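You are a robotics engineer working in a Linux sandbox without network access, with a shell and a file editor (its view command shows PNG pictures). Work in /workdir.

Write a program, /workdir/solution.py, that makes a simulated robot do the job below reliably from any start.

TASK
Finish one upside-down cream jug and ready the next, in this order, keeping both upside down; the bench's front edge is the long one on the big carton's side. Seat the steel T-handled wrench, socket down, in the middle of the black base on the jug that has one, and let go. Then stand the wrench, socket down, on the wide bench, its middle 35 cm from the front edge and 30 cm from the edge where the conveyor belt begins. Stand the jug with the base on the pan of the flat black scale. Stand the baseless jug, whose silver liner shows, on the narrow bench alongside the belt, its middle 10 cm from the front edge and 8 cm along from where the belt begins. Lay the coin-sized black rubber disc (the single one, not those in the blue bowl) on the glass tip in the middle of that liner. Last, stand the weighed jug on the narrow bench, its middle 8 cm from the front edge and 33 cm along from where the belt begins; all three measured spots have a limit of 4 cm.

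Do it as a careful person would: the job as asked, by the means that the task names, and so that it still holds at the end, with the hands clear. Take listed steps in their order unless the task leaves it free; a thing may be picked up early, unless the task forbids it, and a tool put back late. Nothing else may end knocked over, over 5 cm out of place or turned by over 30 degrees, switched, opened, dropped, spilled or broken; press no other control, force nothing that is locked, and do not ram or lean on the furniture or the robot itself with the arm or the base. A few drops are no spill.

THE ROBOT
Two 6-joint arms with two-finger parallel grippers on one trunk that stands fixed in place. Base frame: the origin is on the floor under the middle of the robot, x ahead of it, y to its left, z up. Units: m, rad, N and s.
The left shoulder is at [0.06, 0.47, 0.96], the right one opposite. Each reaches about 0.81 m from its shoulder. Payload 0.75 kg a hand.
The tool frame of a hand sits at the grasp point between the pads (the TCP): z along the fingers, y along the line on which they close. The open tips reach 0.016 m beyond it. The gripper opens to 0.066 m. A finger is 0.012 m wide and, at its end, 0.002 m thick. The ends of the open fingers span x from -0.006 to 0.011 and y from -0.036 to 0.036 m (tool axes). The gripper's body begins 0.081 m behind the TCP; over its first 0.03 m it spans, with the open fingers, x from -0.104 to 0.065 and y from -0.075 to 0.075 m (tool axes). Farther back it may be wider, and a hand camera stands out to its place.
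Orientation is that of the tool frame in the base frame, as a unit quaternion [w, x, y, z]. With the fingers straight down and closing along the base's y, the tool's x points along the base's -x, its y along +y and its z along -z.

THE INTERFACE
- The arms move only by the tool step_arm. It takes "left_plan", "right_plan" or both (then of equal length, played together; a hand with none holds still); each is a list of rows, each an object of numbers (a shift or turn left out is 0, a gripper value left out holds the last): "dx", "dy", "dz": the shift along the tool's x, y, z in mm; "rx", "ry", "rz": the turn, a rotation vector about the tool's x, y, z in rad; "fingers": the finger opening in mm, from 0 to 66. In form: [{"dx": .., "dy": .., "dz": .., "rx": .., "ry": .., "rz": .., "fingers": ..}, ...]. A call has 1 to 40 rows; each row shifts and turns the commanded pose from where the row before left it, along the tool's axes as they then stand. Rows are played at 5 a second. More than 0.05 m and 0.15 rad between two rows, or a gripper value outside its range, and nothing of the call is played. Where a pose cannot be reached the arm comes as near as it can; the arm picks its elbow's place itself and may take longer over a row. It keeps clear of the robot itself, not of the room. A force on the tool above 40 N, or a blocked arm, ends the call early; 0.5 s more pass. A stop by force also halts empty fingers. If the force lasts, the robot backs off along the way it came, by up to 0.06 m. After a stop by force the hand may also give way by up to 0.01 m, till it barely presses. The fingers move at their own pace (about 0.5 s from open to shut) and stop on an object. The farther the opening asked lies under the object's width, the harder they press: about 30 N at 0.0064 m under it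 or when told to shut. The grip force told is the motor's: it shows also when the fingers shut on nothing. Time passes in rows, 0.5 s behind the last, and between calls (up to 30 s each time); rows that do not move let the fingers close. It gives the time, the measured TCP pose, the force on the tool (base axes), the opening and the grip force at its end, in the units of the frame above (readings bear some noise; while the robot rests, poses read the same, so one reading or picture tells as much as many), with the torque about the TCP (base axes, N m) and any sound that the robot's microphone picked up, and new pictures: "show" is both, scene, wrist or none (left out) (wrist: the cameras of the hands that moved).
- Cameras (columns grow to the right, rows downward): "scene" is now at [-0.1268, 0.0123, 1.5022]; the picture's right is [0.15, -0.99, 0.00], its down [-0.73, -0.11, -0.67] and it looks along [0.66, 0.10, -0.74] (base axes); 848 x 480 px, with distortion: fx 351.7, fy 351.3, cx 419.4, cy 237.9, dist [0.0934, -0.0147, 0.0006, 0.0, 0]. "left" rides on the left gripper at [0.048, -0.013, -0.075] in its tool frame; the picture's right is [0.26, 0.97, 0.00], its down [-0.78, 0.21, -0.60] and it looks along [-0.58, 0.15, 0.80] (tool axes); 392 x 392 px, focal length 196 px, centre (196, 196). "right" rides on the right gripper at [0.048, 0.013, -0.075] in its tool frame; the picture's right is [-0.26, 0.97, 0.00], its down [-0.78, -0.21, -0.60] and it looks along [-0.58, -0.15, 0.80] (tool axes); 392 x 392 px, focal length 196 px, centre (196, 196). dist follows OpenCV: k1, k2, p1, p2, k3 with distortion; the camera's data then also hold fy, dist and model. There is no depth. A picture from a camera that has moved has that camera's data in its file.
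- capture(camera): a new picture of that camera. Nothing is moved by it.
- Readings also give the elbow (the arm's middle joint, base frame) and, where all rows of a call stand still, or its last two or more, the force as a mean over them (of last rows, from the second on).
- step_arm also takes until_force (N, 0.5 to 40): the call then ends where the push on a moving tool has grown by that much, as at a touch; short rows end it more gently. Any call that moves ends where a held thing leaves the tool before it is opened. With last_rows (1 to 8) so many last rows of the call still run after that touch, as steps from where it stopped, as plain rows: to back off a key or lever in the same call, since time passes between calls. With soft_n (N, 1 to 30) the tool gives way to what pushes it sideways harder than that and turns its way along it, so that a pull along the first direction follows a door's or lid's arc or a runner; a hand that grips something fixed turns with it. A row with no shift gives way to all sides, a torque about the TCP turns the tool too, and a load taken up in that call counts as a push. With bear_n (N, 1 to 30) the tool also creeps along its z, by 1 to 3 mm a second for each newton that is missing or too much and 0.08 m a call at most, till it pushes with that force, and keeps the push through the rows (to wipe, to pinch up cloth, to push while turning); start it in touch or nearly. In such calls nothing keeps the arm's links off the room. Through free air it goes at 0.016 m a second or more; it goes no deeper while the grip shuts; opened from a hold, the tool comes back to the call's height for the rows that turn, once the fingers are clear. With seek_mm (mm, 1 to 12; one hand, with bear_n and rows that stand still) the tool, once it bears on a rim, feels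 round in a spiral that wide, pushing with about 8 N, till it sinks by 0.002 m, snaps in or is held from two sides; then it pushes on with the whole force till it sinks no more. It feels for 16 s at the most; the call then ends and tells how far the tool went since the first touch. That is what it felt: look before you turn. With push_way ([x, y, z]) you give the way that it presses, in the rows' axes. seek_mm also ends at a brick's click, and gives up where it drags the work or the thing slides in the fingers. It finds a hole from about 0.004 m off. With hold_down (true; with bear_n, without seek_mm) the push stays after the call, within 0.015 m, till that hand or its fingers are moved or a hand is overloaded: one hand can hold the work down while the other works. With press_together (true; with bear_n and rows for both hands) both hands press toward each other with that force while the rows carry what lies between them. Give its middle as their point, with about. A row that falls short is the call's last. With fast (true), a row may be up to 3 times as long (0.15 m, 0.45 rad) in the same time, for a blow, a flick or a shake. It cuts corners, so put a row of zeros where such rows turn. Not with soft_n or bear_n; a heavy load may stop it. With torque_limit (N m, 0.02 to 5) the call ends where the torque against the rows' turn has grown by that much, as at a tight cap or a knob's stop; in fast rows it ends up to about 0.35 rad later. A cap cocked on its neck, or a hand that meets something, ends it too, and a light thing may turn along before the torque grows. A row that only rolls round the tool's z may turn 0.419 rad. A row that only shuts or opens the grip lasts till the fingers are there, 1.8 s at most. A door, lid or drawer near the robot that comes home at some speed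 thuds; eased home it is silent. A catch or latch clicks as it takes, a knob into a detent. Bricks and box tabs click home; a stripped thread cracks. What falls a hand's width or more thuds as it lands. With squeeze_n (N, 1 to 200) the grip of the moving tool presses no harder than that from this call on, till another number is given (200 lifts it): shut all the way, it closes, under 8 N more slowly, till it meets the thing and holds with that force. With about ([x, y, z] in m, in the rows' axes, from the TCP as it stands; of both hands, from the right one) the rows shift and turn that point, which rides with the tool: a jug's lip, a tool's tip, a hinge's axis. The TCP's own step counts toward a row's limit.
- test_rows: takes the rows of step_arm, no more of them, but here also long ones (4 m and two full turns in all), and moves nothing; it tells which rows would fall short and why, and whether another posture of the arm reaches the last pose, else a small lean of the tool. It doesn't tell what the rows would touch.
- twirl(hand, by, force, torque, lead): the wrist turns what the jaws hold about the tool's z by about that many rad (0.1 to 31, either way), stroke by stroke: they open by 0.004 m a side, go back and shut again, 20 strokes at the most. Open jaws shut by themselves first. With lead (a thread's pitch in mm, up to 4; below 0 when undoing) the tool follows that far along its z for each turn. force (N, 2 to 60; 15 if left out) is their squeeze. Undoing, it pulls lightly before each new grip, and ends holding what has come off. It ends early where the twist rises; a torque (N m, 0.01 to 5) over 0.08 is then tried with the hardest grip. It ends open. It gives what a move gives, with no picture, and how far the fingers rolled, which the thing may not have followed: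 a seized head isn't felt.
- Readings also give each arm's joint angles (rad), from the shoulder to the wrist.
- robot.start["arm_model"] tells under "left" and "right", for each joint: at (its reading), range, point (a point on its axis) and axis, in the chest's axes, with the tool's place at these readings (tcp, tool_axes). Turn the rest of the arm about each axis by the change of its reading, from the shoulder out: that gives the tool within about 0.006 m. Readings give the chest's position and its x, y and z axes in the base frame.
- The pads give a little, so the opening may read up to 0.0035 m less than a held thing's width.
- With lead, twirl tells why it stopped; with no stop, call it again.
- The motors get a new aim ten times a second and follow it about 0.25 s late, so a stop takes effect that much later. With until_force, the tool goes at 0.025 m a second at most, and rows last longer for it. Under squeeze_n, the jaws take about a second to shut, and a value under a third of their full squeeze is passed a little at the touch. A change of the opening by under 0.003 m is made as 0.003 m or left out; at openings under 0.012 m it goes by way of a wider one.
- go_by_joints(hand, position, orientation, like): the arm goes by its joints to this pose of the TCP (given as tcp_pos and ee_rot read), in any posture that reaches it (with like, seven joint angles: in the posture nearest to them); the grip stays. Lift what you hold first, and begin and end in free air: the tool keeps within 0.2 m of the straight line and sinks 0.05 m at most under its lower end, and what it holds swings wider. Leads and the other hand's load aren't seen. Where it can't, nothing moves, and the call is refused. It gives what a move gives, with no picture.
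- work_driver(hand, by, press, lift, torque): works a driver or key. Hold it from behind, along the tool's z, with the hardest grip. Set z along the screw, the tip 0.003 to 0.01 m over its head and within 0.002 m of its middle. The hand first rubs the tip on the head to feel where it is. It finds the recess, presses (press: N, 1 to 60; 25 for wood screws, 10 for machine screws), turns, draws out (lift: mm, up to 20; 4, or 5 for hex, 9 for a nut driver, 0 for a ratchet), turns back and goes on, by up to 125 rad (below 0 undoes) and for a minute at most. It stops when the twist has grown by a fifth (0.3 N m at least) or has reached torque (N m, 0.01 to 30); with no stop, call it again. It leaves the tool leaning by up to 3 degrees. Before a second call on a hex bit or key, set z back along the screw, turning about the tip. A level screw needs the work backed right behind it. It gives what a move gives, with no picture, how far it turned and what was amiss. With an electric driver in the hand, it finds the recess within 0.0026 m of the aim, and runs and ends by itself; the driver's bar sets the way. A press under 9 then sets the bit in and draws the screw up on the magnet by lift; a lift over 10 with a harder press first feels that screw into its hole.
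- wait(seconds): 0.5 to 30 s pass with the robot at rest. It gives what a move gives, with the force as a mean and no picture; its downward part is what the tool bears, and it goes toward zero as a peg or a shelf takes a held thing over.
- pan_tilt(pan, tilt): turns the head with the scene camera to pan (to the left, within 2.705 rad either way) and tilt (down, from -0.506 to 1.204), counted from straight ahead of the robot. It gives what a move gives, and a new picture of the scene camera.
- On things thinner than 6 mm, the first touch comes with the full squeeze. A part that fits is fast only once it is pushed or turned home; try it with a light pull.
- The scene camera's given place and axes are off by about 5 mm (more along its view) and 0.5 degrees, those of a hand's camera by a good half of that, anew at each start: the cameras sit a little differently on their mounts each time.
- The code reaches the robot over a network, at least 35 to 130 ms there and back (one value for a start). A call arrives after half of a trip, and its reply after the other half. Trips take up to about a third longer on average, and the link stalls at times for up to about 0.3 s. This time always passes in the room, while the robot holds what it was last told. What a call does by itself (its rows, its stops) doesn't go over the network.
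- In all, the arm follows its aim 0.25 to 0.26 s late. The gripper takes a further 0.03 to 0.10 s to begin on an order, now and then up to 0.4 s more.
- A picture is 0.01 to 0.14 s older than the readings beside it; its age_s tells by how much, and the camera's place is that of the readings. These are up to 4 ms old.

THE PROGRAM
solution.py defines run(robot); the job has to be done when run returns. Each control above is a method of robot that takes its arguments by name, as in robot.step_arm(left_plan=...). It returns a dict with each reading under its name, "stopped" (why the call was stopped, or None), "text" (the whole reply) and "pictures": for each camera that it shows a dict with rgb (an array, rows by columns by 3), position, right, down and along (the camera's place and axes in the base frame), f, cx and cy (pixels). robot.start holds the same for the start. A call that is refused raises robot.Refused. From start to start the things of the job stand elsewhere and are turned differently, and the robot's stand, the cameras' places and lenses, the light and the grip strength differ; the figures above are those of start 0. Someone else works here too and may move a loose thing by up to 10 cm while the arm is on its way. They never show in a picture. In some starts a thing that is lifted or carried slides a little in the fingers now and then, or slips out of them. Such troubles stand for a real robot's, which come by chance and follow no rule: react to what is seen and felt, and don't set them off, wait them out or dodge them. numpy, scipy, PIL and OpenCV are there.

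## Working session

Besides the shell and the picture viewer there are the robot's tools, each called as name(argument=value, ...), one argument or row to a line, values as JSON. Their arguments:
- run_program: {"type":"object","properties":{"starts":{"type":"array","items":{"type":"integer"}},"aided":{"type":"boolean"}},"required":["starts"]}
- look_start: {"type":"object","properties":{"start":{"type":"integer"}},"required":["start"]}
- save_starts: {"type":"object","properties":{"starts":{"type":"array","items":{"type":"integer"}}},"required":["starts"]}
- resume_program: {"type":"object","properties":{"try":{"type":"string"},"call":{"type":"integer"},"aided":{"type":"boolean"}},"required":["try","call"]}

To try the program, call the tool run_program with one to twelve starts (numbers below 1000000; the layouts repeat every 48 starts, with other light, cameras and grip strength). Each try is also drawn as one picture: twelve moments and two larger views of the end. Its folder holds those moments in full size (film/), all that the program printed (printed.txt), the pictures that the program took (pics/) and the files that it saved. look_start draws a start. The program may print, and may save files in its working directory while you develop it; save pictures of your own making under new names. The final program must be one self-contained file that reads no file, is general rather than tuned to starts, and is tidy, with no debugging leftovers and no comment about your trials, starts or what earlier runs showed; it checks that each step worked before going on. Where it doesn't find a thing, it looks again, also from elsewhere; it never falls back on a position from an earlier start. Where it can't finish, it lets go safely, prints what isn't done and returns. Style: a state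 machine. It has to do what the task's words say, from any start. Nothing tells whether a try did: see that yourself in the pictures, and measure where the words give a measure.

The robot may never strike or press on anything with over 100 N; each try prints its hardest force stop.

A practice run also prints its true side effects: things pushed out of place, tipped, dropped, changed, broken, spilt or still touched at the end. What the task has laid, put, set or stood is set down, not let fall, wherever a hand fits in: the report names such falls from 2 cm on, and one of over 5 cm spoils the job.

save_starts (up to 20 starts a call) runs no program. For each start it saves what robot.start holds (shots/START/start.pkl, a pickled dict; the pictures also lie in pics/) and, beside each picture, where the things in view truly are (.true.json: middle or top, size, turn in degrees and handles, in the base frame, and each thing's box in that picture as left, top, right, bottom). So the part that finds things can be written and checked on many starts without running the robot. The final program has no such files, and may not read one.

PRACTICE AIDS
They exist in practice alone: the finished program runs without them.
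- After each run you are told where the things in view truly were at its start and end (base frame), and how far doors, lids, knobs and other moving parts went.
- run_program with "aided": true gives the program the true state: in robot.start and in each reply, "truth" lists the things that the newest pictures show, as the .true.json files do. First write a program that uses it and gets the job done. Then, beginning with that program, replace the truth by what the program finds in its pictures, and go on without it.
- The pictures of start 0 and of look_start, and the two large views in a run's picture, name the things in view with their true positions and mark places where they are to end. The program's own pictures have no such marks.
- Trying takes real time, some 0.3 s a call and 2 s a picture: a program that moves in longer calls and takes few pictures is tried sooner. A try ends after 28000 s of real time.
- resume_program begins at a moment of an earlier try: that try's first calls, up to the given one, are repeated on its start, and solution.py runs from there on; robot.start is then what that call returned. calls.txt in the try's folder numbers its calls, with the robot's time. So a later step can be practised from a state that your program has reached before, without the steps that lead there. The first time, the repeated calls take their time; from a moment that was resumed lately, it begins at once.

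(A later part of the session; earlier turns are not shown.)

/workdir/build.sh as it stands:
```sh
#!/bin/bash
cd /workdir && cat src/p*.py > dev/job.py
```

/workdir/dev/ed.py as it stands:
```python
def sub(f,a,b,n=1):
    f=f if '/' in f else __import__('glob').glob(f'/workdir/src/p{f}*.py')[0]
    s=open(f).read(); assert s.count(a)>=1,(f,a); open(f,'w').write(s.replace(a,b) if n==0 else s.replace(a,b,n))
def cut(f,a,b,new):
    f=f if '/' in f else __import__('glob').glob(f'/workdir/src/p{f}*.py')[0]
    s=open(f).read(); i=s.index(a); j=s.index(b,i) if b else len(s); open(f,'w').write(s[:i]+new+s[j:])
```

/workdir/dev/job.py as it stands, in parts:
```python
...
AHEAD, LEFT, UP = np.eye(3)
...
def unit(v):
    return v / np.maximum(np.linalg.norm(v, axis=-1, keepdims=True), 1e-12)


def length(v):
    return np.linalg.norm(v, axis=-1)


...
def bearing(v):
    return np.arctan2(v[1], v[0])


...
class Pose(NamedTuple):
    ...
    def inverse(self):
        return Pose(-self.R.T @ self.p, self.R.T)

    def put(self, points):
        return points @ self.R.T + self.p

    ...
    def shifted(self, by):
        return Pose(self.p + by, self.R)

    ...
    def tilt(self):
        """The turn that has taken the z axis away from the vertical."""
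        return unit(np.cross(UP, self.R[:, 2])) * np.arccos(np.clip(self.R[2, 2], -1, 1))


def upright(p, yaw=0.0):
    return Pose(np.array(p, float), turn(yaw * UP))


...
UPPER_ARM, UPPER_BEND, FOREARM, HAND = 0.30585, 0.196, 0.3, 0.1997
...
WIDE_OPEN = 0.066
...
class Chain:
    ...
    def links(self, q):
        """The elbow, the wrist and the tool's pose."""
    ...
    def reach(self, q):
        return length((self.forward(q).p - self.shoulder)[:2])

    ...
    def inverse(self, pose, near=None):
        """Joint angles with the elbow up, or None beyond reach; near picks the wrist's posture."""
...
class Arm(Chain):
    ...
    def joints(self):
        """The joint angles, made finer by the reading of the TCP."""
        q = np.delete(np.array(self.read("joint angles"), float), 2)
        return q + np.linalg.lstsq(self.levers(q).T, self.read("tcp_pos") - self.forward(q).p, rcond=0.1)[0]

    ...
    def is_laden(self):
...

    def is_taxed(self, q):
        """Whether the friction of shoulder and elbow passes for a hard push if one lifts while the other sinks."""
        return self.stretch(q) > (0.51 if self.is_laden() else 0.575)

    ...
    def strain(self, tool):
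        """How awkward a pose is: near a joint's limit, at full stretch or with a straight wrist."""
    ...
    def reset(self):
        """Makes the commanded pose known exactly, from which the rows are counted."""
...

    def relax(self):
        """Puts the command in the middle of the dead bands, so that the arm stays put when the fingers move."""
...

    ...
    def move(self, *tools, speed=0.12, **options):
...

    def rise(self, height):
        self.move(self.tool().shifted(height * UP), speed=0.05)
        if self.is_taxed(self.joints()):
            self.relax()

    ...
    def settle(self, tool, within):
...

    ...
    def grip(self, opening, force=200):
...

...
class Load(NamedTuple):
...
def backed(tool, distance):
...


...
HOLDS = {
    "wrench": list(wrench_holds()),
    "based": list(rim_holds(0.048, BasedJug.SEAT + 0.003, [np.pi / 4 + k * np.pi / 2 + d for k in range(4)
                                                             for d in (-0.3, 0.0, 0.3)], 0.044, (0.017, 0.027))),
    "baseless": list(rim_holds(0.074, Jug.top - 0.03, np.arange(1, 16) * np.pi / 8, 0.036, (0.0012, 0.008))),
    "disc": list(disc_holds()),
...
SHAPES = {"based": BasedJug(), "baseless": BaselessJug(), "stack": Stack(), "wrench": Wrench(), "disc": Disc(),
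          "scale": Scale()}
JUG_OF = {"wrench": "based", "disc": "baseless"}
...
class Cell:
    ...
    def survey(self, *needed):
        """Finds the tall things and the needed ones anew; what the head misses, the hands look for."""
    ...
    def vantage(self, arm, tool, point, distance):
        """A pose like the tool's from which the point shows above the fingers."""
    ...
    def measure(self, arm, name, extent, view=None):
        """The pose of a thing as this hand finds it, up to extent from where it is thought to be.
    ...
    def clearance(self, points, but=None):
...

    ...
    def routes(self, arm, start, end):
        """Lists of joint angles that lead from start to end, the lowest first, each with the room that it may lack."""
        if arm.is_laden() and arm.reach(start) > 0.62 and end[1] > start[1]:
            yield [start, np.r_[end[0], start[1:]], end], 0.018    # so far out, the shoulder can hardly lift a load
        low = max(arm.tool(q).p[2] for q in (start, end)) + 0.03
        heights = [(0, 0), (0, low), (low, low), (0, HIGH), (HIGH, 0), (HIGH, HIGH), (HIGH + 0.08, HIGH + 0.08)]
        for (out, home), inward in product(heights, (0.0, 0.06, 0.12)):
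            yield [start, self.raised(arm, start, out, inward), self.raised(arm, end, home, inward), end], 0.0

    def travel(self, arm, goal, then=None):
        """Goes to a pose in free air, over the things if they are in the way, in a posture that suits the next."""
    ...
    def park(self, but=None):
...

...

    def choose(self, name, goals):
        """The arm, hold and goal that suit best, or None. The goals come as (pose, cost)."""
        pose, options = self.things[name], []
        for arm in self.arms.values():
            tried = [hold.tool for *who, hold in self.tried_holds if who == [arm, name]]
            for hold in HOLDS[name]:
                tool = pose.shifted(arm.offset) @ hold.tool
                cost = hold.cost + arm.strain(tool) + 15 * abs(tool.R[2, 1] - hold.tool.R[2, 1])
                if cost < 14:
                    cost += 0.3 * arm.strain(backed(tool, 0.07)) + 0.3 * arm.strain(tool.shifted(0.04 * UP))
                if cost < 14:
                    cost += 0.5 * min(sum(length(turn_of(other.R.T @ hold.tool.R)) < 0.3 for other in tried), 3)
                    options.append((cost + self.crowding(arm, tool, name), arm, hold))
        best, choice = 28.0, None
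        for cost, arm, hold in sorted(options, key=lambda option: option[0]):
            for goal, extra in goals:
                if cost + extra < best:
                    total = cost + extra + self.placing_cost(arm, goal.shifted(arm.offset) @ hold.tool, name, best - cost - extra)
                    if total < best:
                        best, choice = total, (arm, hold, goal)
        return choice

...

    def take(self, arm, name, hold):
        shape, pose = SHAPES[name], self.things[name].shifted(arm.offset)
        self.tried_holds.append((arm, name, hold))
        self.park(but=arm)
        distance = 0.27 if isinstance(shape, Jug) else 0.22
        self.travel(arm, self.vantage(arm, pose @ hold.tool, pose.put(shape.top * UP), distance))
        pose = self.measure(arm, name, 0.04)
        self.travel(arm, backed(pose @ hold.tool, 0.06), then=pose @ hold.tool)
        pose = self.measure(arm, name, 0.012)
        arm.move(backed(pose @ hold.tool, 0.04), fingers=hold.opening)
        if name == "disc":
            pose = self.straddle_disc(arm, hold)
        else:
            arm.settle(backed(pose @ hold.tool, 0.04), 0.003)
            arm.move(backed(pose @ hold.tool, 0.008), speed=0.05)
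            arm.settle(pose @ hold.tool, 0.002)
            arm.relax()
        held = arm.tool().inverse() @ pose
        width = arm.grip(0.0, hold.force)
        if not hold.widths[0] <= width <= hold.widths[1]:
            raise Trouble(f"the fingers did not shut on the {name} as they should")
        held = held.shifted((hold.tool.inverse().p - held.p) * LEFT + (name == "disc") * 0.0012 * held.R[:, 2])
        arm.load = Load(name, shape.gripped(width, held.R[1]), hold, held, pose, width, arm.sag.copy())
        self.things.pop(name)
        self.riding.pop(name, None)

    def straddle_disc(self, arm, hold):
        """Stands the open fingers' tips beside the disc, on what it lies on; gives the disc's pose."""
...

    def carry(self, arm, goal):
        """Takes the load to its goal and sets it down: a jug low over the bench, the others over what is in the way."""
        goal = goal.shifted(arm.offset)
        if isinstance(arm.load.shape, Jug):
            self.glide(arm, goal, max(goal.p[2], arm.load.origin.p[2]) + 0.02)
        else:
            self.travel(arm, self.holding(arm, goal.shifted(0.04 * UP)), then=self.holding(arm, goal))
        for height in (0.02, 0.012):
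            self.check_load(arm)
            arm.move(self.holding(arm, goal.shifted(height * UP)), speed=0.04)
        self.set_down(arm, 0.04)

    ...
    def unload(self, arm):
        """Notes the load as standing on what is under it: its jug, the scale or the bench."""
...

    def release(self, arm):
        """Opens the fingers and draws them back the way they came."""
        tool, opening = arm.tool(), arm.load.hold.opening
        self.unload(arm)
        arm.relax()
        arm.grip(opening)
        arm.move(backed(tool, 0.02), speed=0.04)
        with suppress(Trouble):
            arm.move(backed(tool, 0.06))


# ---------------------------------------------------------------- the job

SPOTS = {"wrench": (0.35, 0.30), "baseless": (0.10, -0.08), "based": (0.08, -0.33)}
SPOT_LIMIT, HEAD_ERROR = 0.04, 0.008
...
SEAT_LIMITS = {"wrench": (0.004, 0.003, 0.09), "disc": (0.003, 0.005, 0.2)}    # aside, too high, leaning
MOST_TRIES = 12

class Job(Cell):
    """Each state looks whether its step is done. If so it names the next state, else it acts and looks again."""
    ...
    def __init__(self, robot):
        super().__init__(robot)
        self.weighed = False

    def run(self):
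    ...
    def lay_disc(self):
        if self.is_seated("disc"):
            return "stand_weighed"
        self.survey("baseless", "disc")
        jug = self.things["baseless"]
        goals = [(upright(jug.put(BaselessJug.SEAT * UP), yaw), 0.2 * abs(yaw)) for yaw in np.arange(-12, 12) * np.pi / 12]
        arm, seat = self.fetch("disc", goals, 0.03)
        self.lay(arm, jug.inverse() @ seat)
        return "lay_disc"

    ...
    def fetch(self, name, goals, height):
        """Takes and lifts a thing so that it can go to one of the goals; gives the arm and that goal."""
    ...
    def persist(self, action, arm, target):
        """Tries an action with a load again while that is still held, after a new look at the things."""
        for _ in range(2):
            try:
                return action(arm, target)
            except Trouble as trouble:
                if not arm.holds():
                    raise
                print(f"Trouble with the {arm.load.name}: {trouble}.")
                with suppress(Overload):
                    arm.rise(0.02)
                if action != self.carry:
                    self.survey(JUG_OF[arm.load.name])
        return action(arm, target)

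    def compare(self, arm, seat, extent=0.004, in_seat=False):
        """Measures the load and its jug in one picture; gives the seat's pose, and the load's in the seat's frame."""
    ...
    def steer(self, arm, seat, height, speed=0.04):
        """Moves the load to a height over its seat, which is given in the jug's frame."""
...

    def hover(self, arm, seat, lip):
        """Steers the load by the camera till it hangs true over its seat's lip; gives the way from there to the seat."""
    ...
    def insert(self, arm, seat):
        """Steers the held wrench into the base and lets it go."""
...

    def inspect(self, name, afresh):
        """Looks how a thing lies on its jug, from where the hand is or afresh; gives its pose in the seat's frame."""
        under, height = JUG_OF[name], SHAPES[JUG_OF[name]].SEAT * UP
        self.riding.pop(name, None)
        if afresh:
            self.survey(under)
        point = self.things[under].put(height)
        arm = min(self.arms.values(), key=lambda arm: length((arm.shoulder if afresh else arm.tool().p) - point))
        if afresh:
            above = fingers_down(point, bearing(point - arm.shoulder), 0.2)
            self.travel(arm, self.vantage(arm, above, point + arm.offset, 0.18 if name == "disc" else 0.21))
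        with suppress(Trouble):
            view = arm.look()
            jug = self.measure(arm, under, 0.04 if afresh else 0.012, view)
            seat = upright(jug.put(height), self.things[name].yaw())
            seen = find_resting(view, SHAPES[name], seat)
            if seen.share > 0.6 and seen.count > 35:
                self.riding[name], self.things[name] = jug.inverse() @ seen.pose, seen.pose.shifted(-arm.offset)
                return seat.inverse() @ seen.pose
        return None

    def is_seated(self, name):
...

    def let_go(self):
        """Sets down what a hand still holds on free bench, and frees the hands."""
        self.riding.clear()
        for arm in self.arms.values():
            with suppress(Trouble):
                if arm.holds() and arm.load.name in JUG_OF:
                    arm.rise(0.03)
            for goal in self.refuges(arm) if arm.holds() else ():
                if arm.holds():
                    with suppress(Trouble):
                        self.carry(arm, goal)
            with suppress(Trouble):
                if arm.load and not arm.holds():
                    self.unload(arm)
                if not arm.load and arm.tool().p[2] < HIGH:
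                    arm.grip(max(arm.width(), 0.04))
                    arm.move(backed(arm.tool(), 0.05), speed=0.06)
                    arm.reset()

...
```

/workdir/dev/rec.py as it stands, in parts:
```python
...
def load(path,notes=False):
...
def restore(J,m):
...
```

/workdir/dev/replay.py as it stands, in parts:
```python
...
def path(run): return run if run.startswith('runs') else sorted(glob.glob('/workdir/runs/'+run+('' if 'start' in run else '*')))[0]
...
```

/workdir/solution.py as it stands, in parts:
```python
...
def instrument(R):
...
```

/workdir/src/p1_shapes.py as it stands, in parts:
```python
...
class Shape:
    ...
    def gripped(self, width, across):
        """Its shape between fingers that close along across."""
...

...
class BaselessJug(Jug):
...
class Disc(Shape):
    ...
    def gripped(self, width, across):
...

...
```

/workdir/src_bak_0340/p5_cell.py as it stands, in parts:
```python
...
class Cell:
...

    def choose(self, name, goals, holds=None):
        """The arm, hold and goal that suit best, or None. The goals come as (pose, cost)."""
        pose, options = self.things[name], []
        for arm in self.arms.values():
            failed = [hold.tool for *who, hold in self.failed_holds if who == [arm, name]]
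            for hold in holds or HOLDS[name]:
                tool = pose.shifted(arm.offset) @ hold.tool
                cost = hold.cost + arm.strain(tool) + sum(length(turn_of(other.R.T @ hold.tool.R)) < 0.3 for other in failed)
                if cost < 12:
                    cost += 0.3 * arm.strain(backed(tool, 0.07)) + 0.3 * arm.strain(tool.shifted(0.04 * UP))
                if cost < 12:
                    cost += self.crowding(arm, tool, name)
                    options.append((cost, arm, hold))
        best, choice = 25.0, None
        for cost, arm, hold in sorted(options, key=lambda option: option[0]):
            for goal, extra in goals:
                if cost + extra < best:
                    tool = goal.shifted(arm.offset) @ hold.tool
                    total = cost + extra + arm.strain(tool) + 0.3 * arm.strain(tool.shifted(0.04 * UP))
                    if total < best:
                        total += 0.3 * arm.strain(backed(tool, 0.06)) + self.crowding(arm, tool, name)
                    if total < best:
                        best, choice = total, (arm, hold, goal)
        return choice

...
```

```bash
cd /workdir; awk '/^class Jug/{f=1} /^class BasedJug/{f=0} f' src/p1*.py; awk '/^class BaselessJug/{f=1} /^class Stack/{f=0} f' src/p1*.py; awk '/^class Disc/{f=1} /^class Scale/{f=0} f' src/p1*.py; grep -n '^class' src/p1*.py; for r in runs/032*; do echo $r; awk '/lay_disc/{f=1} /stand_weighed/{f=0} f' $r/out.txt | grep 'compare\|is_seated' | cut -c1-130 | tail -n +4 | head -8; done
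```

```text
class Jug(Shape):
    """Upside down, with its handle toward x and its spout opposite."""

    top = 0.242
    middle = 0.0125 * AHEAD    # halfway between the axis and the middle with the handle counted in
    RIM, BORE = 0.0762, 0.074
    HEIGHTS = np.array([0.02, 0.06, 0.11, 0.16, 0.20, 0.242])
    RADII = np.array([0.0485, 0.0603, 0.0713, 0.0756, 0.0773, 0.0777])
    HANDLE = np.array([[0.086, 0, 0.197], [0.100, 0, 0.190], [0.111, 0, 0.170], [0.118, 0, 0.140], [0.122, 0, 0.110],
                       [0.120, 0, 0.080], [0.113, 0, 0.051], [0.104, 0, 0.037], [0.082, 0, 0.035]])
    HANDLE_SIZE = np.array([0.0114, 0.0057])
    SPOUT = np.array([[-0.050, 0, 0.028], [-0.060, 0, 0.015]])
    SPOUT_SIZE = 0.017

    def radius(self, z):
        return np.interp(z, self.HEIGHTS, self.RADII)

    def round_outline(self, eye):
        z = np.linspace(0.03, 0.232, 22)
        wall = np.interp(length(eye[:2]), [0.07, 0.12], [0.0, 0.0013])    # from the side, the wall shows past the rim
        rim = circle(self.RIM + wall + self.flare(eye), self.top, self.dense(60, eye), LIT_CREAM)
        return np.vstack([flanks(z, self.radius(z), eye, CREAM), rim[rim[:, 6:9] @ eye < self.RIM]])

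    def handle(self, eye):
        path = np.vstack([np.linspace(a, b, 3, endpoint=False) for a, b in zip(self.HANDLE, self.HANDLE[1:])])
        return tube(path, *self.HANDLE_SIZE, eye, CREAM)

    def spout(self, eye):
        end = egg(self.SPOUT[1], self.SPOUT_SIZE, eye, 20, CREAM)
        return np.vstack([tube(np.linspace(*self.SPOUT, 5), self.SPOUT_SIZE, self.SPOUT_SIZE, eye, CREAM),
                          end[end[:, 6:9] @ unit(self.SPOUT[1] - self.SPOUT[0]) > 0.15]])

    def turning_outline(self, eye):
        """Handle and spout, less what runs along the body's outline; before the body they are cream on cream."""
        rows = np.vstack([self.handle(eye), self.spout(eye)])
        sight = rows[:, None, :3] + unit(eye - rows[:, :3])[:, None] * np.linspace(-0.2, 0.25, 46)[:, None]
        passes = Jug.gap(self, sight).min(1)
        rows[passes < 0, 9:] = ANY
        return rows[np.abs(passes) > 0.006]

    def hulls(self, eye):
        return [part(eye)[:, :3] for part in (self.round_outline, self.handle, self.spout)]

    def gap(self, points):
        return cylinder_gap(points, self.radius(points[..., 2]) - 0.0005, 0.0, self.top)

    def room(self, points):
        return np.minimum(self.gap(points), length(points[..., None, :] - self.HANDLE).min(-1) - 0.015)

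    def skin(self):
        rings = [circle(radius, z, 20, ANY)[:, :3] for radius, z in zip(self.RADII, self.HEIGHTS)]
        return np.vstack(rings + [self.HANDLE + 0.008 * AHEAD])

    def darkness(self, view, pose):
        """How much darker the top's middle is than the body."""
        eye = pose.local(view.pose.p)
        body = circle(0.0755, self.top, 40, ANY)[:, :3]
        if length(eye[:2]) > 0.2:
            body = 0.077 * heading(bearing(eye) + np.linspace(-0.8, 0.8, 15)) + 0.2 * UP
        return view.colour(pose.put(body))[0] - view.colour(pose.put(circle(0.052, self.top, 40, ANY)[:, :3]))[0]


class BaselessJug(Jug):
    SEAT, LIP = 0.223, 0.007   # the height of the liner's dome, and of the glass tip over it
    LINER = np.array([0.0633, 0.0633, 0.0445])

    def round_outline(self, eye):
        bore = circle(self.BORE - self.flare(eye), self.top, self.dense(40, eye), DARK)
        return np.vstack([super().round_outline(eye), bore])

    def liner(self, eye):
        """The dome's outline, as far as it shows through the opening."""
        rows = egg((self.SEAT - self.LINER[2]) * UP, self.LINER, eye, self.dense(36, eye), ANY)
        opening = rows[:, :3] + (eye - rows[:, :3]) * (self.top - rows[:, 2:3]) / (eye[2] - rows[:, 2:3])
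        return rows[(length(opening[:, :2]) < self.BORE - 0.004) & (rows[:, 2] > 0.185)]

    def outline(self, eye, round_part=True, turning_part=True):
        near = round_part and length(eye - self.top * UP) < 0.35
        return np.vstack([super().outline(eye, round_part, turning_part), self.liner(eye) if near else NO_OUTLINE])

    def has_colour(self, view, pose):
        return self.darkness(view, pose) < 0.9


class Wrench(Shape):
    """Socket down, with its rod along x."""

    top = 0.06
    symmetry = np.pi
    leanings = [0.07, 0.16, 0.27]    # beside its seat
    OUTER, INNER, RIM_HEIGHT = 0.035, 0.0323, 0.0604
    ROD_HEIGHT, ROD_HALF, ROD_RADIUS, TAPE_RADIUS = 0.0663, 0.11, 0.0048, 0.0061

    def round_outline(self, eye):
        count, z = self.dense(40, eye), np.linspace(0.006, 0.05, self.dense(8, eye))
        return np.vstack([circle(self.OUTER + self.flare(eye), self.RIM_HEIGHT, count, BRIGHT),
                          circle(self.INNER - self.flare(eye), self.RIM_HEIGHT, count, DARK),
                          flanks(z, np.full(len(z), self.OUTER), eye, ANY), circle(self.OUTER, 0.0, count, ANY)])

    def rod(self, count):
        return np.linspace(-1, 1, count)[:, None] * (self.ROD_HALF - 0.004) * AHEAD + self.ROD_HEIGHT * UP

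    def turning_outline(self, eye):
        rod = self.rod(self.dense(36, eye))
        radius = np.where(np.abs(rod[:, :1]) < 0.024, self.TAPE_RADIUS, self.ROD_RADIUS)
        return tube(rod, radius, radius, eye, ANY)

    def hulls(self, eye):
        rod = self.rod(23)[:, None] + np.roll(circle(self.ROD_RADIUS, 0.0, 8, ANY)[:, :3], 1, 1)
        return [self.round_outline(eye)[:, :3], rod.reshape(-1, 3)]

    def gap(self, points):
        on_rod = np.clip(points[..., :1], -self.ROD_HALF, self.ROD_HALF) * AHEAD + self.ROD_HEIGHT * UP
        return np.minimum(cylinder_gap(points, self.OUTER, 0.0, self.top), length(points - on_rod) - self.ROD_RADIUS)

    def skin(self):
        return np.vstack([self.rod(11)] + [circle(self.OUTER, z, 12, ANY)[:, :3] for z in (0.0, self.top)])


class WrenchedJug(BasedJug):
    """With the wrench on it, at a pose in the jug's frame."""

    def __init__(self, pose):
        self.wrench, self.pose = Wrench(), pose

    def on_top(self, rows):
        return rows_of(self.pose.put(rows[:, :3]), rows[:, 3:6] @ self.pose.R.T, rows[:, 6:9] @ self.pose.R.T, rows[:, 9:])

    def round_outline(self, eye):
        return np.vstack([super().round_outline(eye), self.on_top(self.wrench.round_outline(self.pose.local(eye)))])

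    def turning_outline(self, eye):
        return np.vstack([super().turning_outline(eye), self.on_top(self.wrench.turning_outline(self.pose.local(eye)))])

    def gap(self, points):
        return np.minimum(super().gap(points), self.wrench.gap(self.pose.local(points)))

    def has_colour(self, view, pose):
        return True


class Disc(Shape):
    top = 0.002
    symmetry = 0.0
    least_share, least_count = 0.7, 12
    leanings = [0.45]          # beside its seat
    RADIUS, EDGE, KNOB, HEIGHT = 0.0145, 0.0012, 0.0059, 0.0073

    def __init__(self, squash=np.eye(3), near_rim=ANY):
        self.squash, self.near_rim = squash, near_rim

    def in_seat(self):
        """On the liner, its darker mirror image borders on the near rim."""
        return Disc(self.squash, np.negative(DARK))

    def rested(self, pose, eye):
        slides = np.outer(np.linspace(-0.007, 0.007, 57), unit(pose.p - eye))
        rim, (wide, _, high) = pose.put(self.skin()) + slides[:, None], BaselessJug.LINER
        gaps = rim[..., 2] + 0.5 * high * (length(rim[..., :2]) / wide) ** 2
        return pose.shifted(slides[np.abs(gaps.min(1) - self.EDGE).argmin()])

    def gripped(self, width, across):
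        return Disc(np.eye(3) - max(1 - (width + 0.0005) / (2 * self.RADIUS), 0) * np.outer(across, across))

    def round_outline(self, eye):
        rim = circle(self.RADIUS - self.flare(eye), 0.0, self.dense(32, eye), DARK)
        facing, close = rim[:, 6:9] @ unit(eye * [1, 1, 0]), length(eye) < 0.21
        rim[facing < 0, 2] = self.EDGE
        rim[(facing > 0.4) & close, 9:] = self.near_rim
        knob = circle(self.KNOB, self.HEIGHT, 24, np.negative(DARK))
        behind = eye + (knob[:, :3] - eye) * (eye[2] - self.EDGE) / max(eye[2] - self.HEIGHT, 1e-3)
        near, free = knob[:, 6:9] @ eye > 0, length(behind[:, :2]) > self.RADIUS
        knob[~near, 9:] = DARK
        rows = np.vstack([rim, knob[(near | free) & close]])
        rows[:, :3], rows[:, 3:6] = rows[:, :3] @ self.squash, rows[:, 3:6] @ self.squash
        return rows

    def gap(self, points):
        return cylinder_gap(points @ np.linalg.inv(self.squash), self.KNOB + 0.0008, 0.0, self.HEIGHT)

    def room(self, points):
        return np.ones(points.shape[:-1])

    def skin(self):
        return circle(self.RADIUS, 0.0, 16, ANY)[:, :3]

    def has_colour(self, view, pose):
        """Black and not green, with brighter things all round it."""
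        own = view.colour(pose.put(np.vstack([circle(r, self.top, 16, ANY)[:, :3] for r in (0.005, 0.01)])))
        around = view.colours(pose.put(np.vstack([circle(r, 0.0, 24, ANY)[:, :3] for r in (0.021, 0.03)])))
        return len(around) > 15 and np.mean(around[:, 1] > own[1] + 0.3) > 0.75 and own[1] - own[0] < 0.25


class Disc(Shape):
    top = 0.002
    symmetry = 0.0
    least_share, least_count = 0.7, 12
    leanings = [0.45]          # beside its seat
    RADIUS, EDGE, KNOB, HEIGHT = 0.0145, 0.0012, 0.0059, 0.0073

    def __init__(self, squash=np.eye(3), near_rim=ANY):
        self.squash, self.near_rim = squash, near_rim

    def in_seat(self):
        """On the liner, its darker mirror image borders on the near rim."""
        return Disc(self.squash, np.negative(DARK))

    def rested(self, pose, eye):
        slides = np.outer(np.linspace(-0.007, 0.007, 57), unit(pose.p - eye))
        rim, (wide, _, high) = pose.put(self.skin()) + slides[:, None], BaselessJug.LINER
        gaps = rim[..., 2] + 0.5 * high * (length(rim[..., :2]) / wide) ** 2
        return pose.shifted(slides[np.abs(gaps.min(1) - self.EDGE).argmin()])

    def gripped(self, width, across):
        return Disc(np.eye(3) - max(1 - (width + 0.0005) / (2 * self.RADIUS), 0) * np.outer(across, across))

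    def round_outline(self, eye):
        rim = circle(self.RADIUS - self.flare(eye), 0.0, self.dense(32, eye), DARK)
        facing, close = rim[:, 6:9] @ unit(eye * [1, 1, 0]), length(eye) < 0.21
        rim[facing < 0, 2] = self.EDGE
        rim[(facing > 0.4) & close, 9:] = self.near_rim
        knob = circle(self.KNOB, self.HEIGHT, 24, np.negative(DARK))
        behind = eye + (knob[:, :3] - eye) * (eye[2] - self.EDGE) / max(eye[2] - self.HEIGHT, 1e-3)
        near, free = knob[:, 6:9] @ eye > 0, length(behind[:, :2]) > self.RADIUS
        knob[~near, 9:] = DARK
        rows = np.vstack([rim, knob[(near | free) & close]])
        rows[:, :3], rows[:, 3:6] = rows[:, :3] @ self.squash, rows[:, 3:6] @ self.squash
        return rows

    def gap(self, points):
        return cylinder_gap(points @ np.linalg.inv(self.squash), self.KNOB + 0.0008, 0.0, self.HEIGHT)

    def room(self, points):
        return np.ones(points.shape[:-1])

    def skin(self):
        return circle(self.RADIUS, 0.0, 16, ANY)[:, :3]

    def has_colour(self, view, pose):
        """Black and not green, with brighter things all round it."""
        own = view.colour(pose.put(np.vstack([circle(r, self.top, 16, ANY)[:, :3] for r in (0.005, 0.01)])))
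        around = view.colours(pose.put(np.vstack([circle(r, 0.0, 24, ANY)[:, :3] for r in (0.021, 0.03)])))
        return len(around) > 15 and np.mean(around[:, 1] > own[1] + 0.3) > 0.75 and own[1] - own[0] < 0.25


class Stack(Shape):
    """The tall pile of spare bases, which the hands must keep off."""

    top = 0.19
    symmetry = 0.0
    RADIUS = 0.072

    def round_outline(self, eye):
        rim = circle(self.RADIUS, self.top, 40, DARK)
        return np.vstack([flanks(np.linspace(0.01, 0.18, 20), np.full(20, self.RADIUS), eye, DARK),
                          rim[rim[:, 6:9] @ eye < self.RADIUS], circle(self.RADIUS, 0.0, 40, DARK)])

    def gap(self, points):
        return cylinder_gap(points, self.RADIUS, 0.0, self.top)


68:class Shape:
127:class Jug(Shape):
189:class BasedJug(Jug):
211:class BaselessJug(Jug):
233:class Wrench(Shape):
268:class WrenchedJug(BasedJug):
290:class Disc(Shape):
342:class Stack(Shape):
358:class Scale(Shape):
374:class Bench(Shape):
389:class Fingers(Shape):
runs/032_start0
  #210-211 compare est [-0.9  1.1 12.9] [-0.2  0.1  0.3] true [-2.4  0.4 13. ] t1 dyaw -1.0 cpu 0.1
  #215-216 compare est [-0.5  0.3 11.3] [-0.3  0.1 -0.1] true [-1.4  0.4 11. ] t1 dyaw -1.0 cpu 0.1
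  #231-232 compare est [-0.8  0.8  5.8] [ 4.7 -6.3 -0.9] true [-2.4  0.4  6. ] t10 dyaw 0.0 cpu 0.6
  #236-241 is_seated False true [-2.4  0.4  6. ] t24 dyaw 2.0 cpu 1.5
  #267-272 is_seated False true [-2.4  0.4  6. ] t24 dyaw 2.0 cpu 2.0
  #288-293 is_seated False true [-2.4  1.4  6. ] t24 dyaw 0.0 cpu 2.5
  #314-315 is_seated True true [0.6 0.4 1. ] t0 dyaw -11.0 cpu 0.3
runs/032_start10
  #300-301 compare est [-54.2 -32.2 169.2] [ 5.8 -5.6  8.2] true [-58.  -29.4 168. ] t11 dyaw -35.0 cpu 0.2
  #302-303 compare est [-2.4  2.7 40.4] [-0.7  7.5 -0.4] true [-4.   3.6 42. ] t3 dyaw -44.0 cpu 0.8
  #305-306 compare est [-0.9 -0.6 12.3] [ 0.3 -0.8 -0.2] true [-2.  -0.4 14. ] t9 dyaw -43.0 cpu 0.6
  #312-313 compare est [-1.3  1.  11.9] [ 4.7 -5.7 -0.7] true [-2.   0.6 11. ] t9 dyaw -43.0 cpu 0.6
  #314-315 compare est [ 0.5  0.4 13.3] [-0.1  0.  -0.1] true [-0.  -0.4 12. ] t3 dyaw -42.0 cpu 0.1
  #363-363 is_seated False true [ -21.  -262.4 -223. ] t0 dyaw 41.0 cpu 0.0
  #381-382 compare est [ -7.  -40.4 173.8] [ 8.1 -4.2 -1.7] true [ -9.  -39.4 174. ] t9 dyaw 41.0 cpu 0.2
  #383-384 compare est [-1.8  0.3 42. ] [-1.4 -1.9  0.4] true [-2.   0.6 41. ] t1 dyaw 42.0 cpu 0.8
runs/032_start15
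  #208-209 compare est [ 0.9 -0.3 13. ] [-0.2  0.  -0.1] true [-0.1 -0.3 12. ] t1 dyaw -44.0 cpu 0.1
  #217-218 compare est [-2.1 -1.6  4.4] [-12.8  -2.8   0.3] true [-0.1  0.7  3. ] t12 dyaw -43.0 cpu 0.5
  #222-223 is_seated True true [-0.1  0.7  1. ] t0 dyaw -45.0 cpu 0.1
runs/032_start2
  #221-222 compare est [-0.8  1.7 14.1] [-0.3  0.2 -0. ] true [-1.  1. 14.] t2 dyaw 25.0 cpu 0.1
  #226-227 compare est [ 0.  -1.6 11.3] [-0.4  0.1  0. ] true [ 0.  0. 11.] t2 dyaw 25.0 cpu 0.1
  #235-236 compare est [-0.4  1.8 11.5] [ 1.7  3.3 -1.2] true [ 0.  2. 11.] t2 dyaw 25.0 cpu 0.6
  #237-238 compare est [-0.6  1.2 14.2] [0.2 0.2 0. ] true [-1.  1. 14.] t3 dyaw 26.0 cpu 0.1
  #243-244 compare est [ 0.4  0.7 13.6] [-0.7 -1.4 -0.4] true [ 0.  1. 13.] t3 dyaw 26.0 cpu 0.1
  #263-264 compare est [-1.2 -0.9  1.6] [-1.8 -1.  -0.3] true [-2.  1.  5.] t22 dyaw 25.0 cpu 0.6
  #268-269 is_seated True true [0. 0. 1.] t0 dyaw 26.0 cpu 0.1
runs/032_start4
  #203-204 compare est [-0.1 -1.3 13. ] [-0.1 -0.6 -0.4] true [-2.  -2.9 14. ] t1 dyaw 25.0 cpu 0.1
  #206-207 compare est [-0.1 -0.8 11.3] [ 0.2 -0.6 -0.3] true [-1.  -1.9 12. ] t1 dyaw 25.0 cpu 0.1
  #218-219 compare est [-0.3 -0.8  0.9] [-0.6 -0.1 -0.5] true [ 0.  -0.9  5. ] t14 dyaw 24.0 cpu 0.6
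  #223-224 is_seated True true [0.  0.1 1. ] t0 dyaw 23.0 cpu 0.1
runs/032_start5
  #218-219 compare est [ 0.4 -0.6 11.6] [ 0.6 -1.  -0.6] true [-0. -2. 11.] t4 dyaw 42.0 cpu 0.1
  #231-232 compare est [-0.1 -0.   3. ] [-0.2 -0.5 -0.4] true [-0. -1.  2.] t3 dyaw 42.0 cpu 0.6
  #236-237 is_seated True true [-1.  0.  1.] t0 dyaw 42.0 cpu 0.1
```

```bash
cd /workdir; cp -r src src_bak_0840; cat dev/ed.py; cat dev/state.py; cat dev/exp_disc.py | head -40; cat src/p0*.py | sed -n 1,101p
```

```text
def sub(f,a,b,n=1):
    f=f if '/' in f else __import__('glob').glob(f'/workdir/src/p{f}*.py')[0]
    s=open(f).read(); assert s.count(a)>=1,(f,a); open(f,'w').write(s.replace(a,b) if n==0 else s.replace(a,b,n))
def cut(f,a,b,new):
    f=f if '/' in f else __import__('glob').glob(f'/workdir/src/p{f}*.py')[0]
    s=open(f).read(); i=s.index(a); j=s.index(b,i) if b else len(s); open(f,'w').write(s[:i]+new+s[j:])
import sys,pickle,io,contextlib
from replay import *
run,stop=sys.argv[1],int(sys.argv[2]); S={}
def plain(x):
    if hasattr(x,'_fields'): return (type(x).__name__,[plain(v) for v in x])
    return x
def hook(m,J,F):
    f=m.Arm.send
    def send(a,*p,**k):
        if F.n==stop and not S:
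            S.update(arms={h:{n:plain(getattr(b,n)) for n in ('aim','sag','skew','mount','offset','load')} for h,b in J.arms.items()},things={n:plain(p) for n,p in J.things.items()},bench=plain(J.bench)); raise End
        return f(a,*p,**k)
    m.Arm.send=send
with contextlib.redirect_stdout(io.StringIO()): replay(run,stop+5,hook=hook)
pickle.dump(S,open('/workdir/dev/state.pkl','wb')); print(S['arms']['left']['sag'],S['arms']['right']['sag'])
import sys; sys.path.insert(0,'/workdir/dev')
import numpy as np, rec
from job import *
np.set_printoptions(suppress=True,precision=1)
def run(robot):
    R=rec.Rec(robot); link=Link(R); arm=Arm(link,'right')
    def st(tag=''):
        arm.picture(); d=rec.thing(R.truth,'rubber tip guard'); t=rec.thing(R.truth,'glass tip of the liner')
        m=np.array(d['centre'])-t['top']-[0,0,.004]
        if tag: print(tag,m*1000,'tilt',d['tilt'],d['foot_top_z'],'w',arm.width(),arm.read('wrist_force'))
        return m
    def goto(g,n=6,tag=''):
        for i in range(n):
            m=st()
            e=np.array(g)/1000-m
            if np.abs(e[:2]).max()<.0006 and abs(e[2])<.0016: break
            arm.move(arm.tool().shifted(e),speed=.02)
        st(tag)
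    arm.by_joints(arm.joints()-[0,.03,0,0,0,0])
    for off in OFFS:
        goto([*off,12],8,f'over {off}')
        arm.move(arm.tool().shifted([0,0,-.006]),speed=.02); st('  mid')
        arm.move(arm.tool().shifted([0,0,-.006]),speed=.02); st('  low')
        if off is not OFFS[-1]: arm.move(arm.tool().shifted([0,0,.014]),speed=.02)
    arm.grip(.03); st('released')
OFFS=[(2,0),(0,3),(-4,0),(0,0)]
"""Finishes one upside-down jug and readies the next, as a state machine.

The head camera finds the bench and the things. A hand's own camera then measures each thing
against the fingers before it is taken, and every step is checked before the next one begins.
"""
from contextlib import suppress
from copy import copy
from itertools import combinations, groupby, product
from typing import NamedTuple

import cv2
import numpy as np
from scipy.spatial.transform import Rotation

# ---------------------------------------------------------------- geometry

AHEAD, LEFT, UP = np.eye(3)


class Trouble(Exception):
    """A step did not work; the state machine looks again and retries."""


class Refusal(Trouble):
    """The robot did not take a call, and nothing has moved."""


class Overload(Trouble):
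    """A move was stopped by force."""


def unit(v):
    return v / np.maximum(np.linalg.norm(v, axis=-1, keepdims=True), 1e-12)


def length(v):
    return np.linalg.norm(v, axis=-1)


def wrap(angle, period=2 * np.pi):
    return (angle + period / 2) % period - period / 2


def turn(vector):
    return cv2.Rodrigues(np.asarray(vector, float))[0]


def turn_of(R):
    return Rotation.from_matrix(R).as_rotvec()


def heading(angle):
    return np.stack([np.cos(angle), np.sin(angle), np.zeros_like(angle, float)], -1)


def bearing(v):
    return np.arctan2(v[1], v[0])


def grid(*axes):
    return np.stack(np.meshgrid(*axes, indexing="ij"), -1).reshape(-1, len(axes))


class Pose(NamedTuple):
    p: np.ndarray
    R: np.ndarray

    def __matmul__(self, other):
        return Pose(self.p + self.R @ other.p, self.R @ other.R)

    def inverse(self):
        return Pose(-self.R.T @ self.p, self.R.T)

    def put(self, points):
        return points @ self.R.T + self.p

    def local(self, points):
        return (points - self.p) @ self.R

    def shifted(self, by):
        return Pose(self.p + by, self.R)

    def turned(self, by, about):
        R = turn(by)
        return Pose(about + R @ (self.p - about), R @ self.R)

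    def yaw(self):
        return bearing(self.R[:, 0])

    def tilt(self):
        """The turn that has taken the z axis away from the vertical."""
        return unit(np.cross(UP, self.R[:, 2])) * np.arccos(np.clip(self.R[2, 2], -1, 1))


def upright(p, yaw=0.0):
    return Pose(np.array(p, float), turn(yaw * UP))


def fingers_down(p, yaw, lean):
    """Fingers down, leaning forward toward the heading yaw and closing across it; the camera is behind."""
    return Pose(np.array(p, float), turn(yaw * UP) @ turn((np.pi - lean) * LEFT))
```

```bash
cd /workdir; PYTHONPATH=dev python3 - <<'E'
from ed import *
sub('3','''    def is_taxed(self, q):''','''    def is_overdrawn(self, q):
        """Whether the load is so far out that the shoulder can hardly lift it."""
        return self.is_laden() and self.reach(q) > 0.64

    def is_taxed(self, q):''')
sub('3','''        self.move(self.tool().shifted(height * UP), speed=0.05)
        if self.is_taxed''','''        q, shift = self.joints(), height * UP
        if self.is_overdrawn(q):
            shift = self.links(q - [0, 0, height / FOREARM, 0, 0, 0])[1] - self.links(q)[1]
        self.move(self.tool().shifted(shift), speed=0.05)
        if self.is_taxed''')
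sub('5','''        if arm.is_laden() and arm.reach(start) > 0.62 and end[1] > start[1]:
            yield [start, np.r_[end[0], start[1:]], end], 0.018    # so far out, the shoulder can hardly lift a load
''','''        for share in (0.85, 0.7, 0.55) if arm.is_overdrawn(start) else ():
            swivelled = np.r_[end[0], start[1:]]
            drawn_in = swivelled + share * (end - swivelled)
            drawn_in[1] = max(drawn_in[1], start[1])
            yield [start, swivelled, drawn_in, end], 0.018
''')
sub('5','''    def choose(self, name, goals):
        """The arm, hold and goal that suit best, or None. The goals come as (pose, cost)."""''','''    def choose(self, name, goals, holds=None):
        """The arm, hold and goal that suit best, or None. The goals come as (pose, cost)."""''')
sub('5','''            for hold in HOLDS[name]:
                tool = pose.shifted(arm.offset) @ hold.tool
                cost = hold.cost + arm.strain(tool) + 15 * abs(tool.R[2, 1] - hold.tool.R[2, 1])
''','''            for hold in holds or HOLDS[name]:
                tool = pose.shifted(arm.offset) @ hold.tool
                _, sloping, leaning = tool.R[2] - hold.tool.R[2]
                cost = hold.cost + arm.strain(tool) + 15 * abs(sloping) + 8 * max(leaning, 0)
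''')
cut('5','    def take(self','        held = arm.tool().inverse() @ pose','''    def approach(self, arm, name, hold):
        """Brings the open fingers round a thing; gives its pose."""
        shape, pose = SHAPES[name], self.things[name].shifted(arm.offset)
        self.tried_holds.append((arm, name, hold))
        self.park(but=arm)
        distance = 0.27 if isinstance(shape, Jug) else 0.22
        self.travel(arm, self.vantage(arm, pose @ hold.tool, pose.put(shape.top * UP), distance))
        pose = self.measure(arm, name, 0.04)
        self.travel(arm, backed(pose @ hold.tool, 0.06), then=pose @ hold.tool)
        pose = self.measure(arm, name, 0.012)
        arm.move(backed(pose @ hold.tool, 0.04), fingers=hold.opening)
        if name == "disc":
            return self.straddle_disc(arm, hold)
        arm.settle(backed(pose @ hold.tool, 0.04), 0.003)
        arm.move(backed(pose @ hold.tool, 0.008), speed=0.05)
        arm.settle(pose @ hold.tool, 0.002)
        arm.relax()
        return pose

    def take(self, arm, name, hold):
        pose = self.approach(arm, name, hold)
''')
sub('5','arm.load = Load(name, shape.gripped(','arm.load = Load(name, SHAPES[name].gripped(')
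cut('5','    def release(self',None,'''    def release(self, arm):
        opening = arm.load.hold.opening
        self.unload(arm)
        self.withdraw(arm, opening)

    def withdraw(self, arm, opening):
        """Opens the fingers and draws them back the way they came."""
        tool = arm.tool()
        arm.relax()
        arm.grip(opening)
        arm.move(backed(tool, 0.02), speed=0.04)
        with suppress(Trouble):
            arm.move(backed(tool, 0.06))
''')
sub('5','''    def carry(self, arm, goal):''','''    def lift_clear(self, arm):
        """Lifts the load off what it may touch."""
        skin = (arm.tool() @ arm.load.pose).put(arm.load.shape.skin())
        if self.clearance(skin - arm.offset) < 0.014:
            with suppress(Trouble):
                arm.rise(0.028)

    def carry(self, arm, goal):''')
sub('6','''                with suppress(Overload):
                    arm.rise(0.02)
''','''                self.lift_clear(arm)
''')
sub('6','''            with suppress(Trouble):
                if arm.holds() and arm.load.name in JUG_OF:
                    arm.rise(0.03)
''','''            if arm.holds():
                self.lift_clear(arm)
''')
sub('6','''            return "stand_weighed"
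        self.survey("baseless", "disc")
''','''            return "stand_weighed"
        if "disc" in self.riding and len(self.tried_holds) % 4 and self.nudge_disc():
            return "lay_disc"
        self.survey("baseless", "disc")
''')
sub('6','''    def inspect(self, name, afresh):''','''    def nudge_disc(self):
        """Pushes a disc that leans on the glass tip home, by shutting the fingers part way along its slope."""
        lying = self.riding["disc"]
        aside, downhill = length(lying.p[:2]), unit(lying.R[:, 2] * [1, 1, 0])
        if aside > Disc.RADIUS or length(lying.tilt()) < 0.2:
            return False
        self.riding["disc"] = upright(BaselessJug.SEAT * UP - 0.002 * (downhill + UP), bearing(downhill))
        self.things["disc"] = self.things["baseless"] @ self.riding["disc"]
        holds = [hold._replace(opening=min(hold.opening + 2 * aside, WIDE_OPEN))
                 for hold in HOLDS["disc"] if abs(hold.tool.R[0, 1]) > 0.95]
        choice = self.choose("disc", [(self.things["disc"], 0.0)], holds)
        if choice:
            arm, hold, _ = choice
            self.approach(arm, "disc", hold)
            arm.grip(0.028, hold.force)
            self.withdraw(arm, hold.opening)
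        return True

    def inspect(self, name, afresh):''')
E
./build.sh; sed -n 1,200p dev/rec.py | grep -n "def restore" -A22; cat dev/exp_knob.py | head -30
```

```text
45:def restore(J,m):
46-    S=pickle.load(open('/workdir/dev/state.pkl','rb'))
47-    def back(x): return getattr(m,x[0])(*[back(v) for v in x[1]]) if isinstance(x,tuple) and isinstance(x[0],str) else x
48-    for h,d in S['arms'].items():
49-        for n,v in d.items(): setattr(J.arms[h],n,back(v))
50-    J.things={n:back(p) for n,p in S['things'].items()}; J.bench=back(S['bench'])
import sys; sys.path.insert(0,'/workdir/dev')
import numpy as np, rec, job
from job import *
np.set_printoptions(suppress=True,precision=1,linewidth=200)
def run(robot):
    R=rec.Rec(robot); J=Job(R); rec.restore(J,job); arm=J.arms['right']; arm.reset()
    def st(tag=''):
        arm.picture(); d=rec.thing(R.truth,'rubber tip guard'); t=rec.thing(R.truth,'glass tip of the liner') or {'top':[0,0,0]}
        m=np.array(d['centre'])-t['top']-[0,0,.004]
        if tag: print(R.n,tag,m*1000,'tilt',d['tilt'],d['foot_top_z'],'w',arm.width(),arm.read('grip_force'),'tool',arm.tool().p*1000)
        return m
    def goto(g,n=6,tag=''):
        for i in range(n):
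            e=np.array(g)/1000-st()
            if np.abs(e[:2]).max()<.0006 and abs(e[2])<.0026: break
            if abs(e[2])>.0026 or length(e)>.004: arm.move(arm.tool().shifted(e),speed=.04)
            else: arm.inch(e*[1,1,0])
        st(tag)
    pose=J.measure(arm,'disc',.008); yaw=bearing(-arm.tool().R[:,0])
    hold=Hold(pose.inverse()@pinch(pose.p+.0048*UP,yaw,.12,.005),.034,(0,1),0,3.)
    arm.move(backed(pose@hold.tool,.02),fingers=hold.opening)
    for i in range(4):
        pose=J.measure(arm,'disc',.008); m=(pose@hold.tool).local(arm.tool().p); print(m*1000)
        if length(m)<.0015: break
        arm.settle(pose@hold.tool,.001)
    arm.relax(); st('straddled')
    for f in (3,5):
        arm.grip(0,f); st(f'shut {f}')
    arm.load=Load('disc',Disc(),hold,arm.tool().inverse()@pose,pose,arm.width(),arm.sag.copy()); J.things.pop('disc')
    arm.rise(.03); st('lifted')
```

```bash
cd /workdir; PYTHONPATH=dev python3 - <<'E'
from ed import *
sub('6','''        if "disc" in self.riding and len(self.tried_holds) % 4 and self.nudge_disc():
            return "lay_disc"
''','''        self.nudges += 1
        if "disc" in self.riding and self.nudges <= MOST_NUDGES and self.nudge_disc():
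            return "lay_disc"
        self.nudges = 0
''')
sub('6','''            self.withdraw(arm, hold.opening)
        return True
''','''            self.withdraw(arm, hold.opening)
        return bool(choice)
''')
sub('6','MOST_TRIES = 12','MOST_TRIES, MOST_NUDGES = 14, 3')
sub('6','''        self.weighed = False
''','''        self.weighed, self.nudges = False, 0
''')
E
./build.sh; ./py dev/state.py 032_start0 236
cat > dev/exp_nudge.py <<'E'
import sys; sys.path.insert(0,'/workdir/dev')
import numpy as np, rec, job, stub, traceback
from job import *
def run(robot):
    sys.stdout=open('out.txt','w',buffering=1)
    R=rec.Rec(robot); stub.instrument(R); J=Job(R); rec.restore(J,job)
    for a in J.arms.values(): a.reset()
    for off in [None,(3.5,0),(0,3.5),(-3,-3),(7,-5)]:
      try:
        if off:
            print('OFF',off)
            jug=J.things['baseless']; J.tried_holds.clear()
            goals=[(upright(jug.put(BaselessJug.SEAT*UP),yaw),0.2*abs(yaw)) for yaw in np.arange(-12,12)*np.pi/12]
            arm,seat=J.fetch('disc',goals,.03)
            seat=jug.inverse()@seat.shifted(np.r_[off,0]/1000)
            J.compare(arm,seat,.012); J.steer(arm,seat,.025); J.hover(arm,seat,.007); J.steer(arm,seat,.008); J.release(arm)
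        for k in range(3):
            if J.is_seated('disc'): print('SEATED after',k); break
            print('NUDGE',J.nudge_disc())
      except Exception: traceback.print_exc(file=sys.stdout); J.let_go(); J.is_seated('disc')
    sys.stdout=sys.__stdout__
E
cp dev/exp_nudge.py solution.py
```

```text
[ 0.006  0.002  0.002 -0.001  0.     0.004] [-0.001  0.003  0.007  0.    -0.003  0.001]
```

resume_program(
  try="032_start0",
  call=236,
  aided=true,
)

```text
start 0: the program ran to its end; ended at 860 s after 309 calls; force stops 0; side effects: none; picture: runs/033_start0/film.png
truly, at the start (base frame, m): socket wrench middle [0.438, -0.288, 0.756], turned -136.0 degrees; jug base middle [0.428, -0.122, 0.96], turned 78.0 degrees; end bench top [0.78, 0.8, 0.72], turned -90.0 degrees; based vacuum jug middle [0.433, -0.098, 0.841], turned 78.0 degrees; baseless vacuum jug middle [0.464, 0.149, 0.841], turned -173.0 degrees; rubber tip guard middle [0.43, -0.21, 0.724], turned -90.0 degrees; glass tip of the liner top [0.489, 0.152, 0.943], turned 67.0 degrees; jug base middle [0.509, -0.45, 0.896], turned -52.0 degrees; jug base middle [0.511, -0.45, 0.878], turned 80.0 degrees; jug base middle [0.511, -0.45, 0.86], turned -171.0 degrees; jug lid middle [0.429, -0.119, 0.729], turned to 0.0 degrees (shut 0.0, open 70.0); jug base middle [0.51, -0.45, 0.842], turned 35.0 degrees; jug base middle [0.511, -0.45, 0.824], turned 156.0 degrees
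truly, at the end (base frame, m): socket wrench middle [0.706, 0.334, 0.756], turned -85.0 degrees; jug base middle [0.593, -0.182, 0.978], turned 82.0 degrees; end bench top [0.78, 0.8, 0.72], turned -90.0 degrees; based vacuum jug middle [0.597, -0.157, 0.859], turned 82.0 degrees; baseless vacuum jug middle [0.429, -0.045, 0.841], turned -170.0 degrees; rubber tip guard middle [0.453, -0.041, 0.948], turned -156.0 degrees; glass tip of the liner top [0.454, -0.041, 0.943], turned 70.0 degrees; jug lid middle [0.451, -0.041, 0.729], turned to 0.0 degrees (shut 0.0, open 70.0); kitchen scale middle [0.6, -0.2, 0.729], turned 0.0 degrees; jug base middle [0.509, -0.45, 0.896], turned -52.0 degrees; kitchen scale tare button middle [0.655, -0.286, 0.739], slid to -0.0 (shut 0.0, open 0.002); jug base middle [0.511, -0.45, 0.878], turned 80.0 degrees; jug base middle [0.511, -0.45, 0.86], turned -171.0 degrees; jug base middle [0.51, -0.45, 0.842], turned 35.0 degrees; jug base middle [0.511, -0.45, 0.824], turned 156.0 degrees
truly, parts that move: jug lid turns from 0 (shut) to 70 (open) degrees: 0 at the start, 0 to 0 on the way, 0 at the end; jug lid turns from 0 (shut) to 70 (open) degrees: 0 at the start, 0 to 0 on the way, 0 at the end; jug lid turns from 0 (shut) to 70 (open) degrees: 0 at the start, 0 to 0 on the way, 0 at the end; mains switch turns from 0 (shut) to 90 (open) degrees: 90 at the start, 90 to 90 on the way, 90 at the end; jug lid turns from 0 (shut) to 70 (open) degrees: 0 at the start, 0 to 0 on the way, 0 at the end; jug lid turns from 0 (shut) to 70 (open) degrees: 0 at the start, 0 to 0 on the way, 0 at the end; jug lid turns from 0 (shut) to 70 (open) degrees: 0 at the start, 0 to 0 on the way, 0 at the end; jug lid turns from 0 (shut) to 70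 (open) degrees: 0 at the start, 0 to 0 on the way, 0 at the end
```

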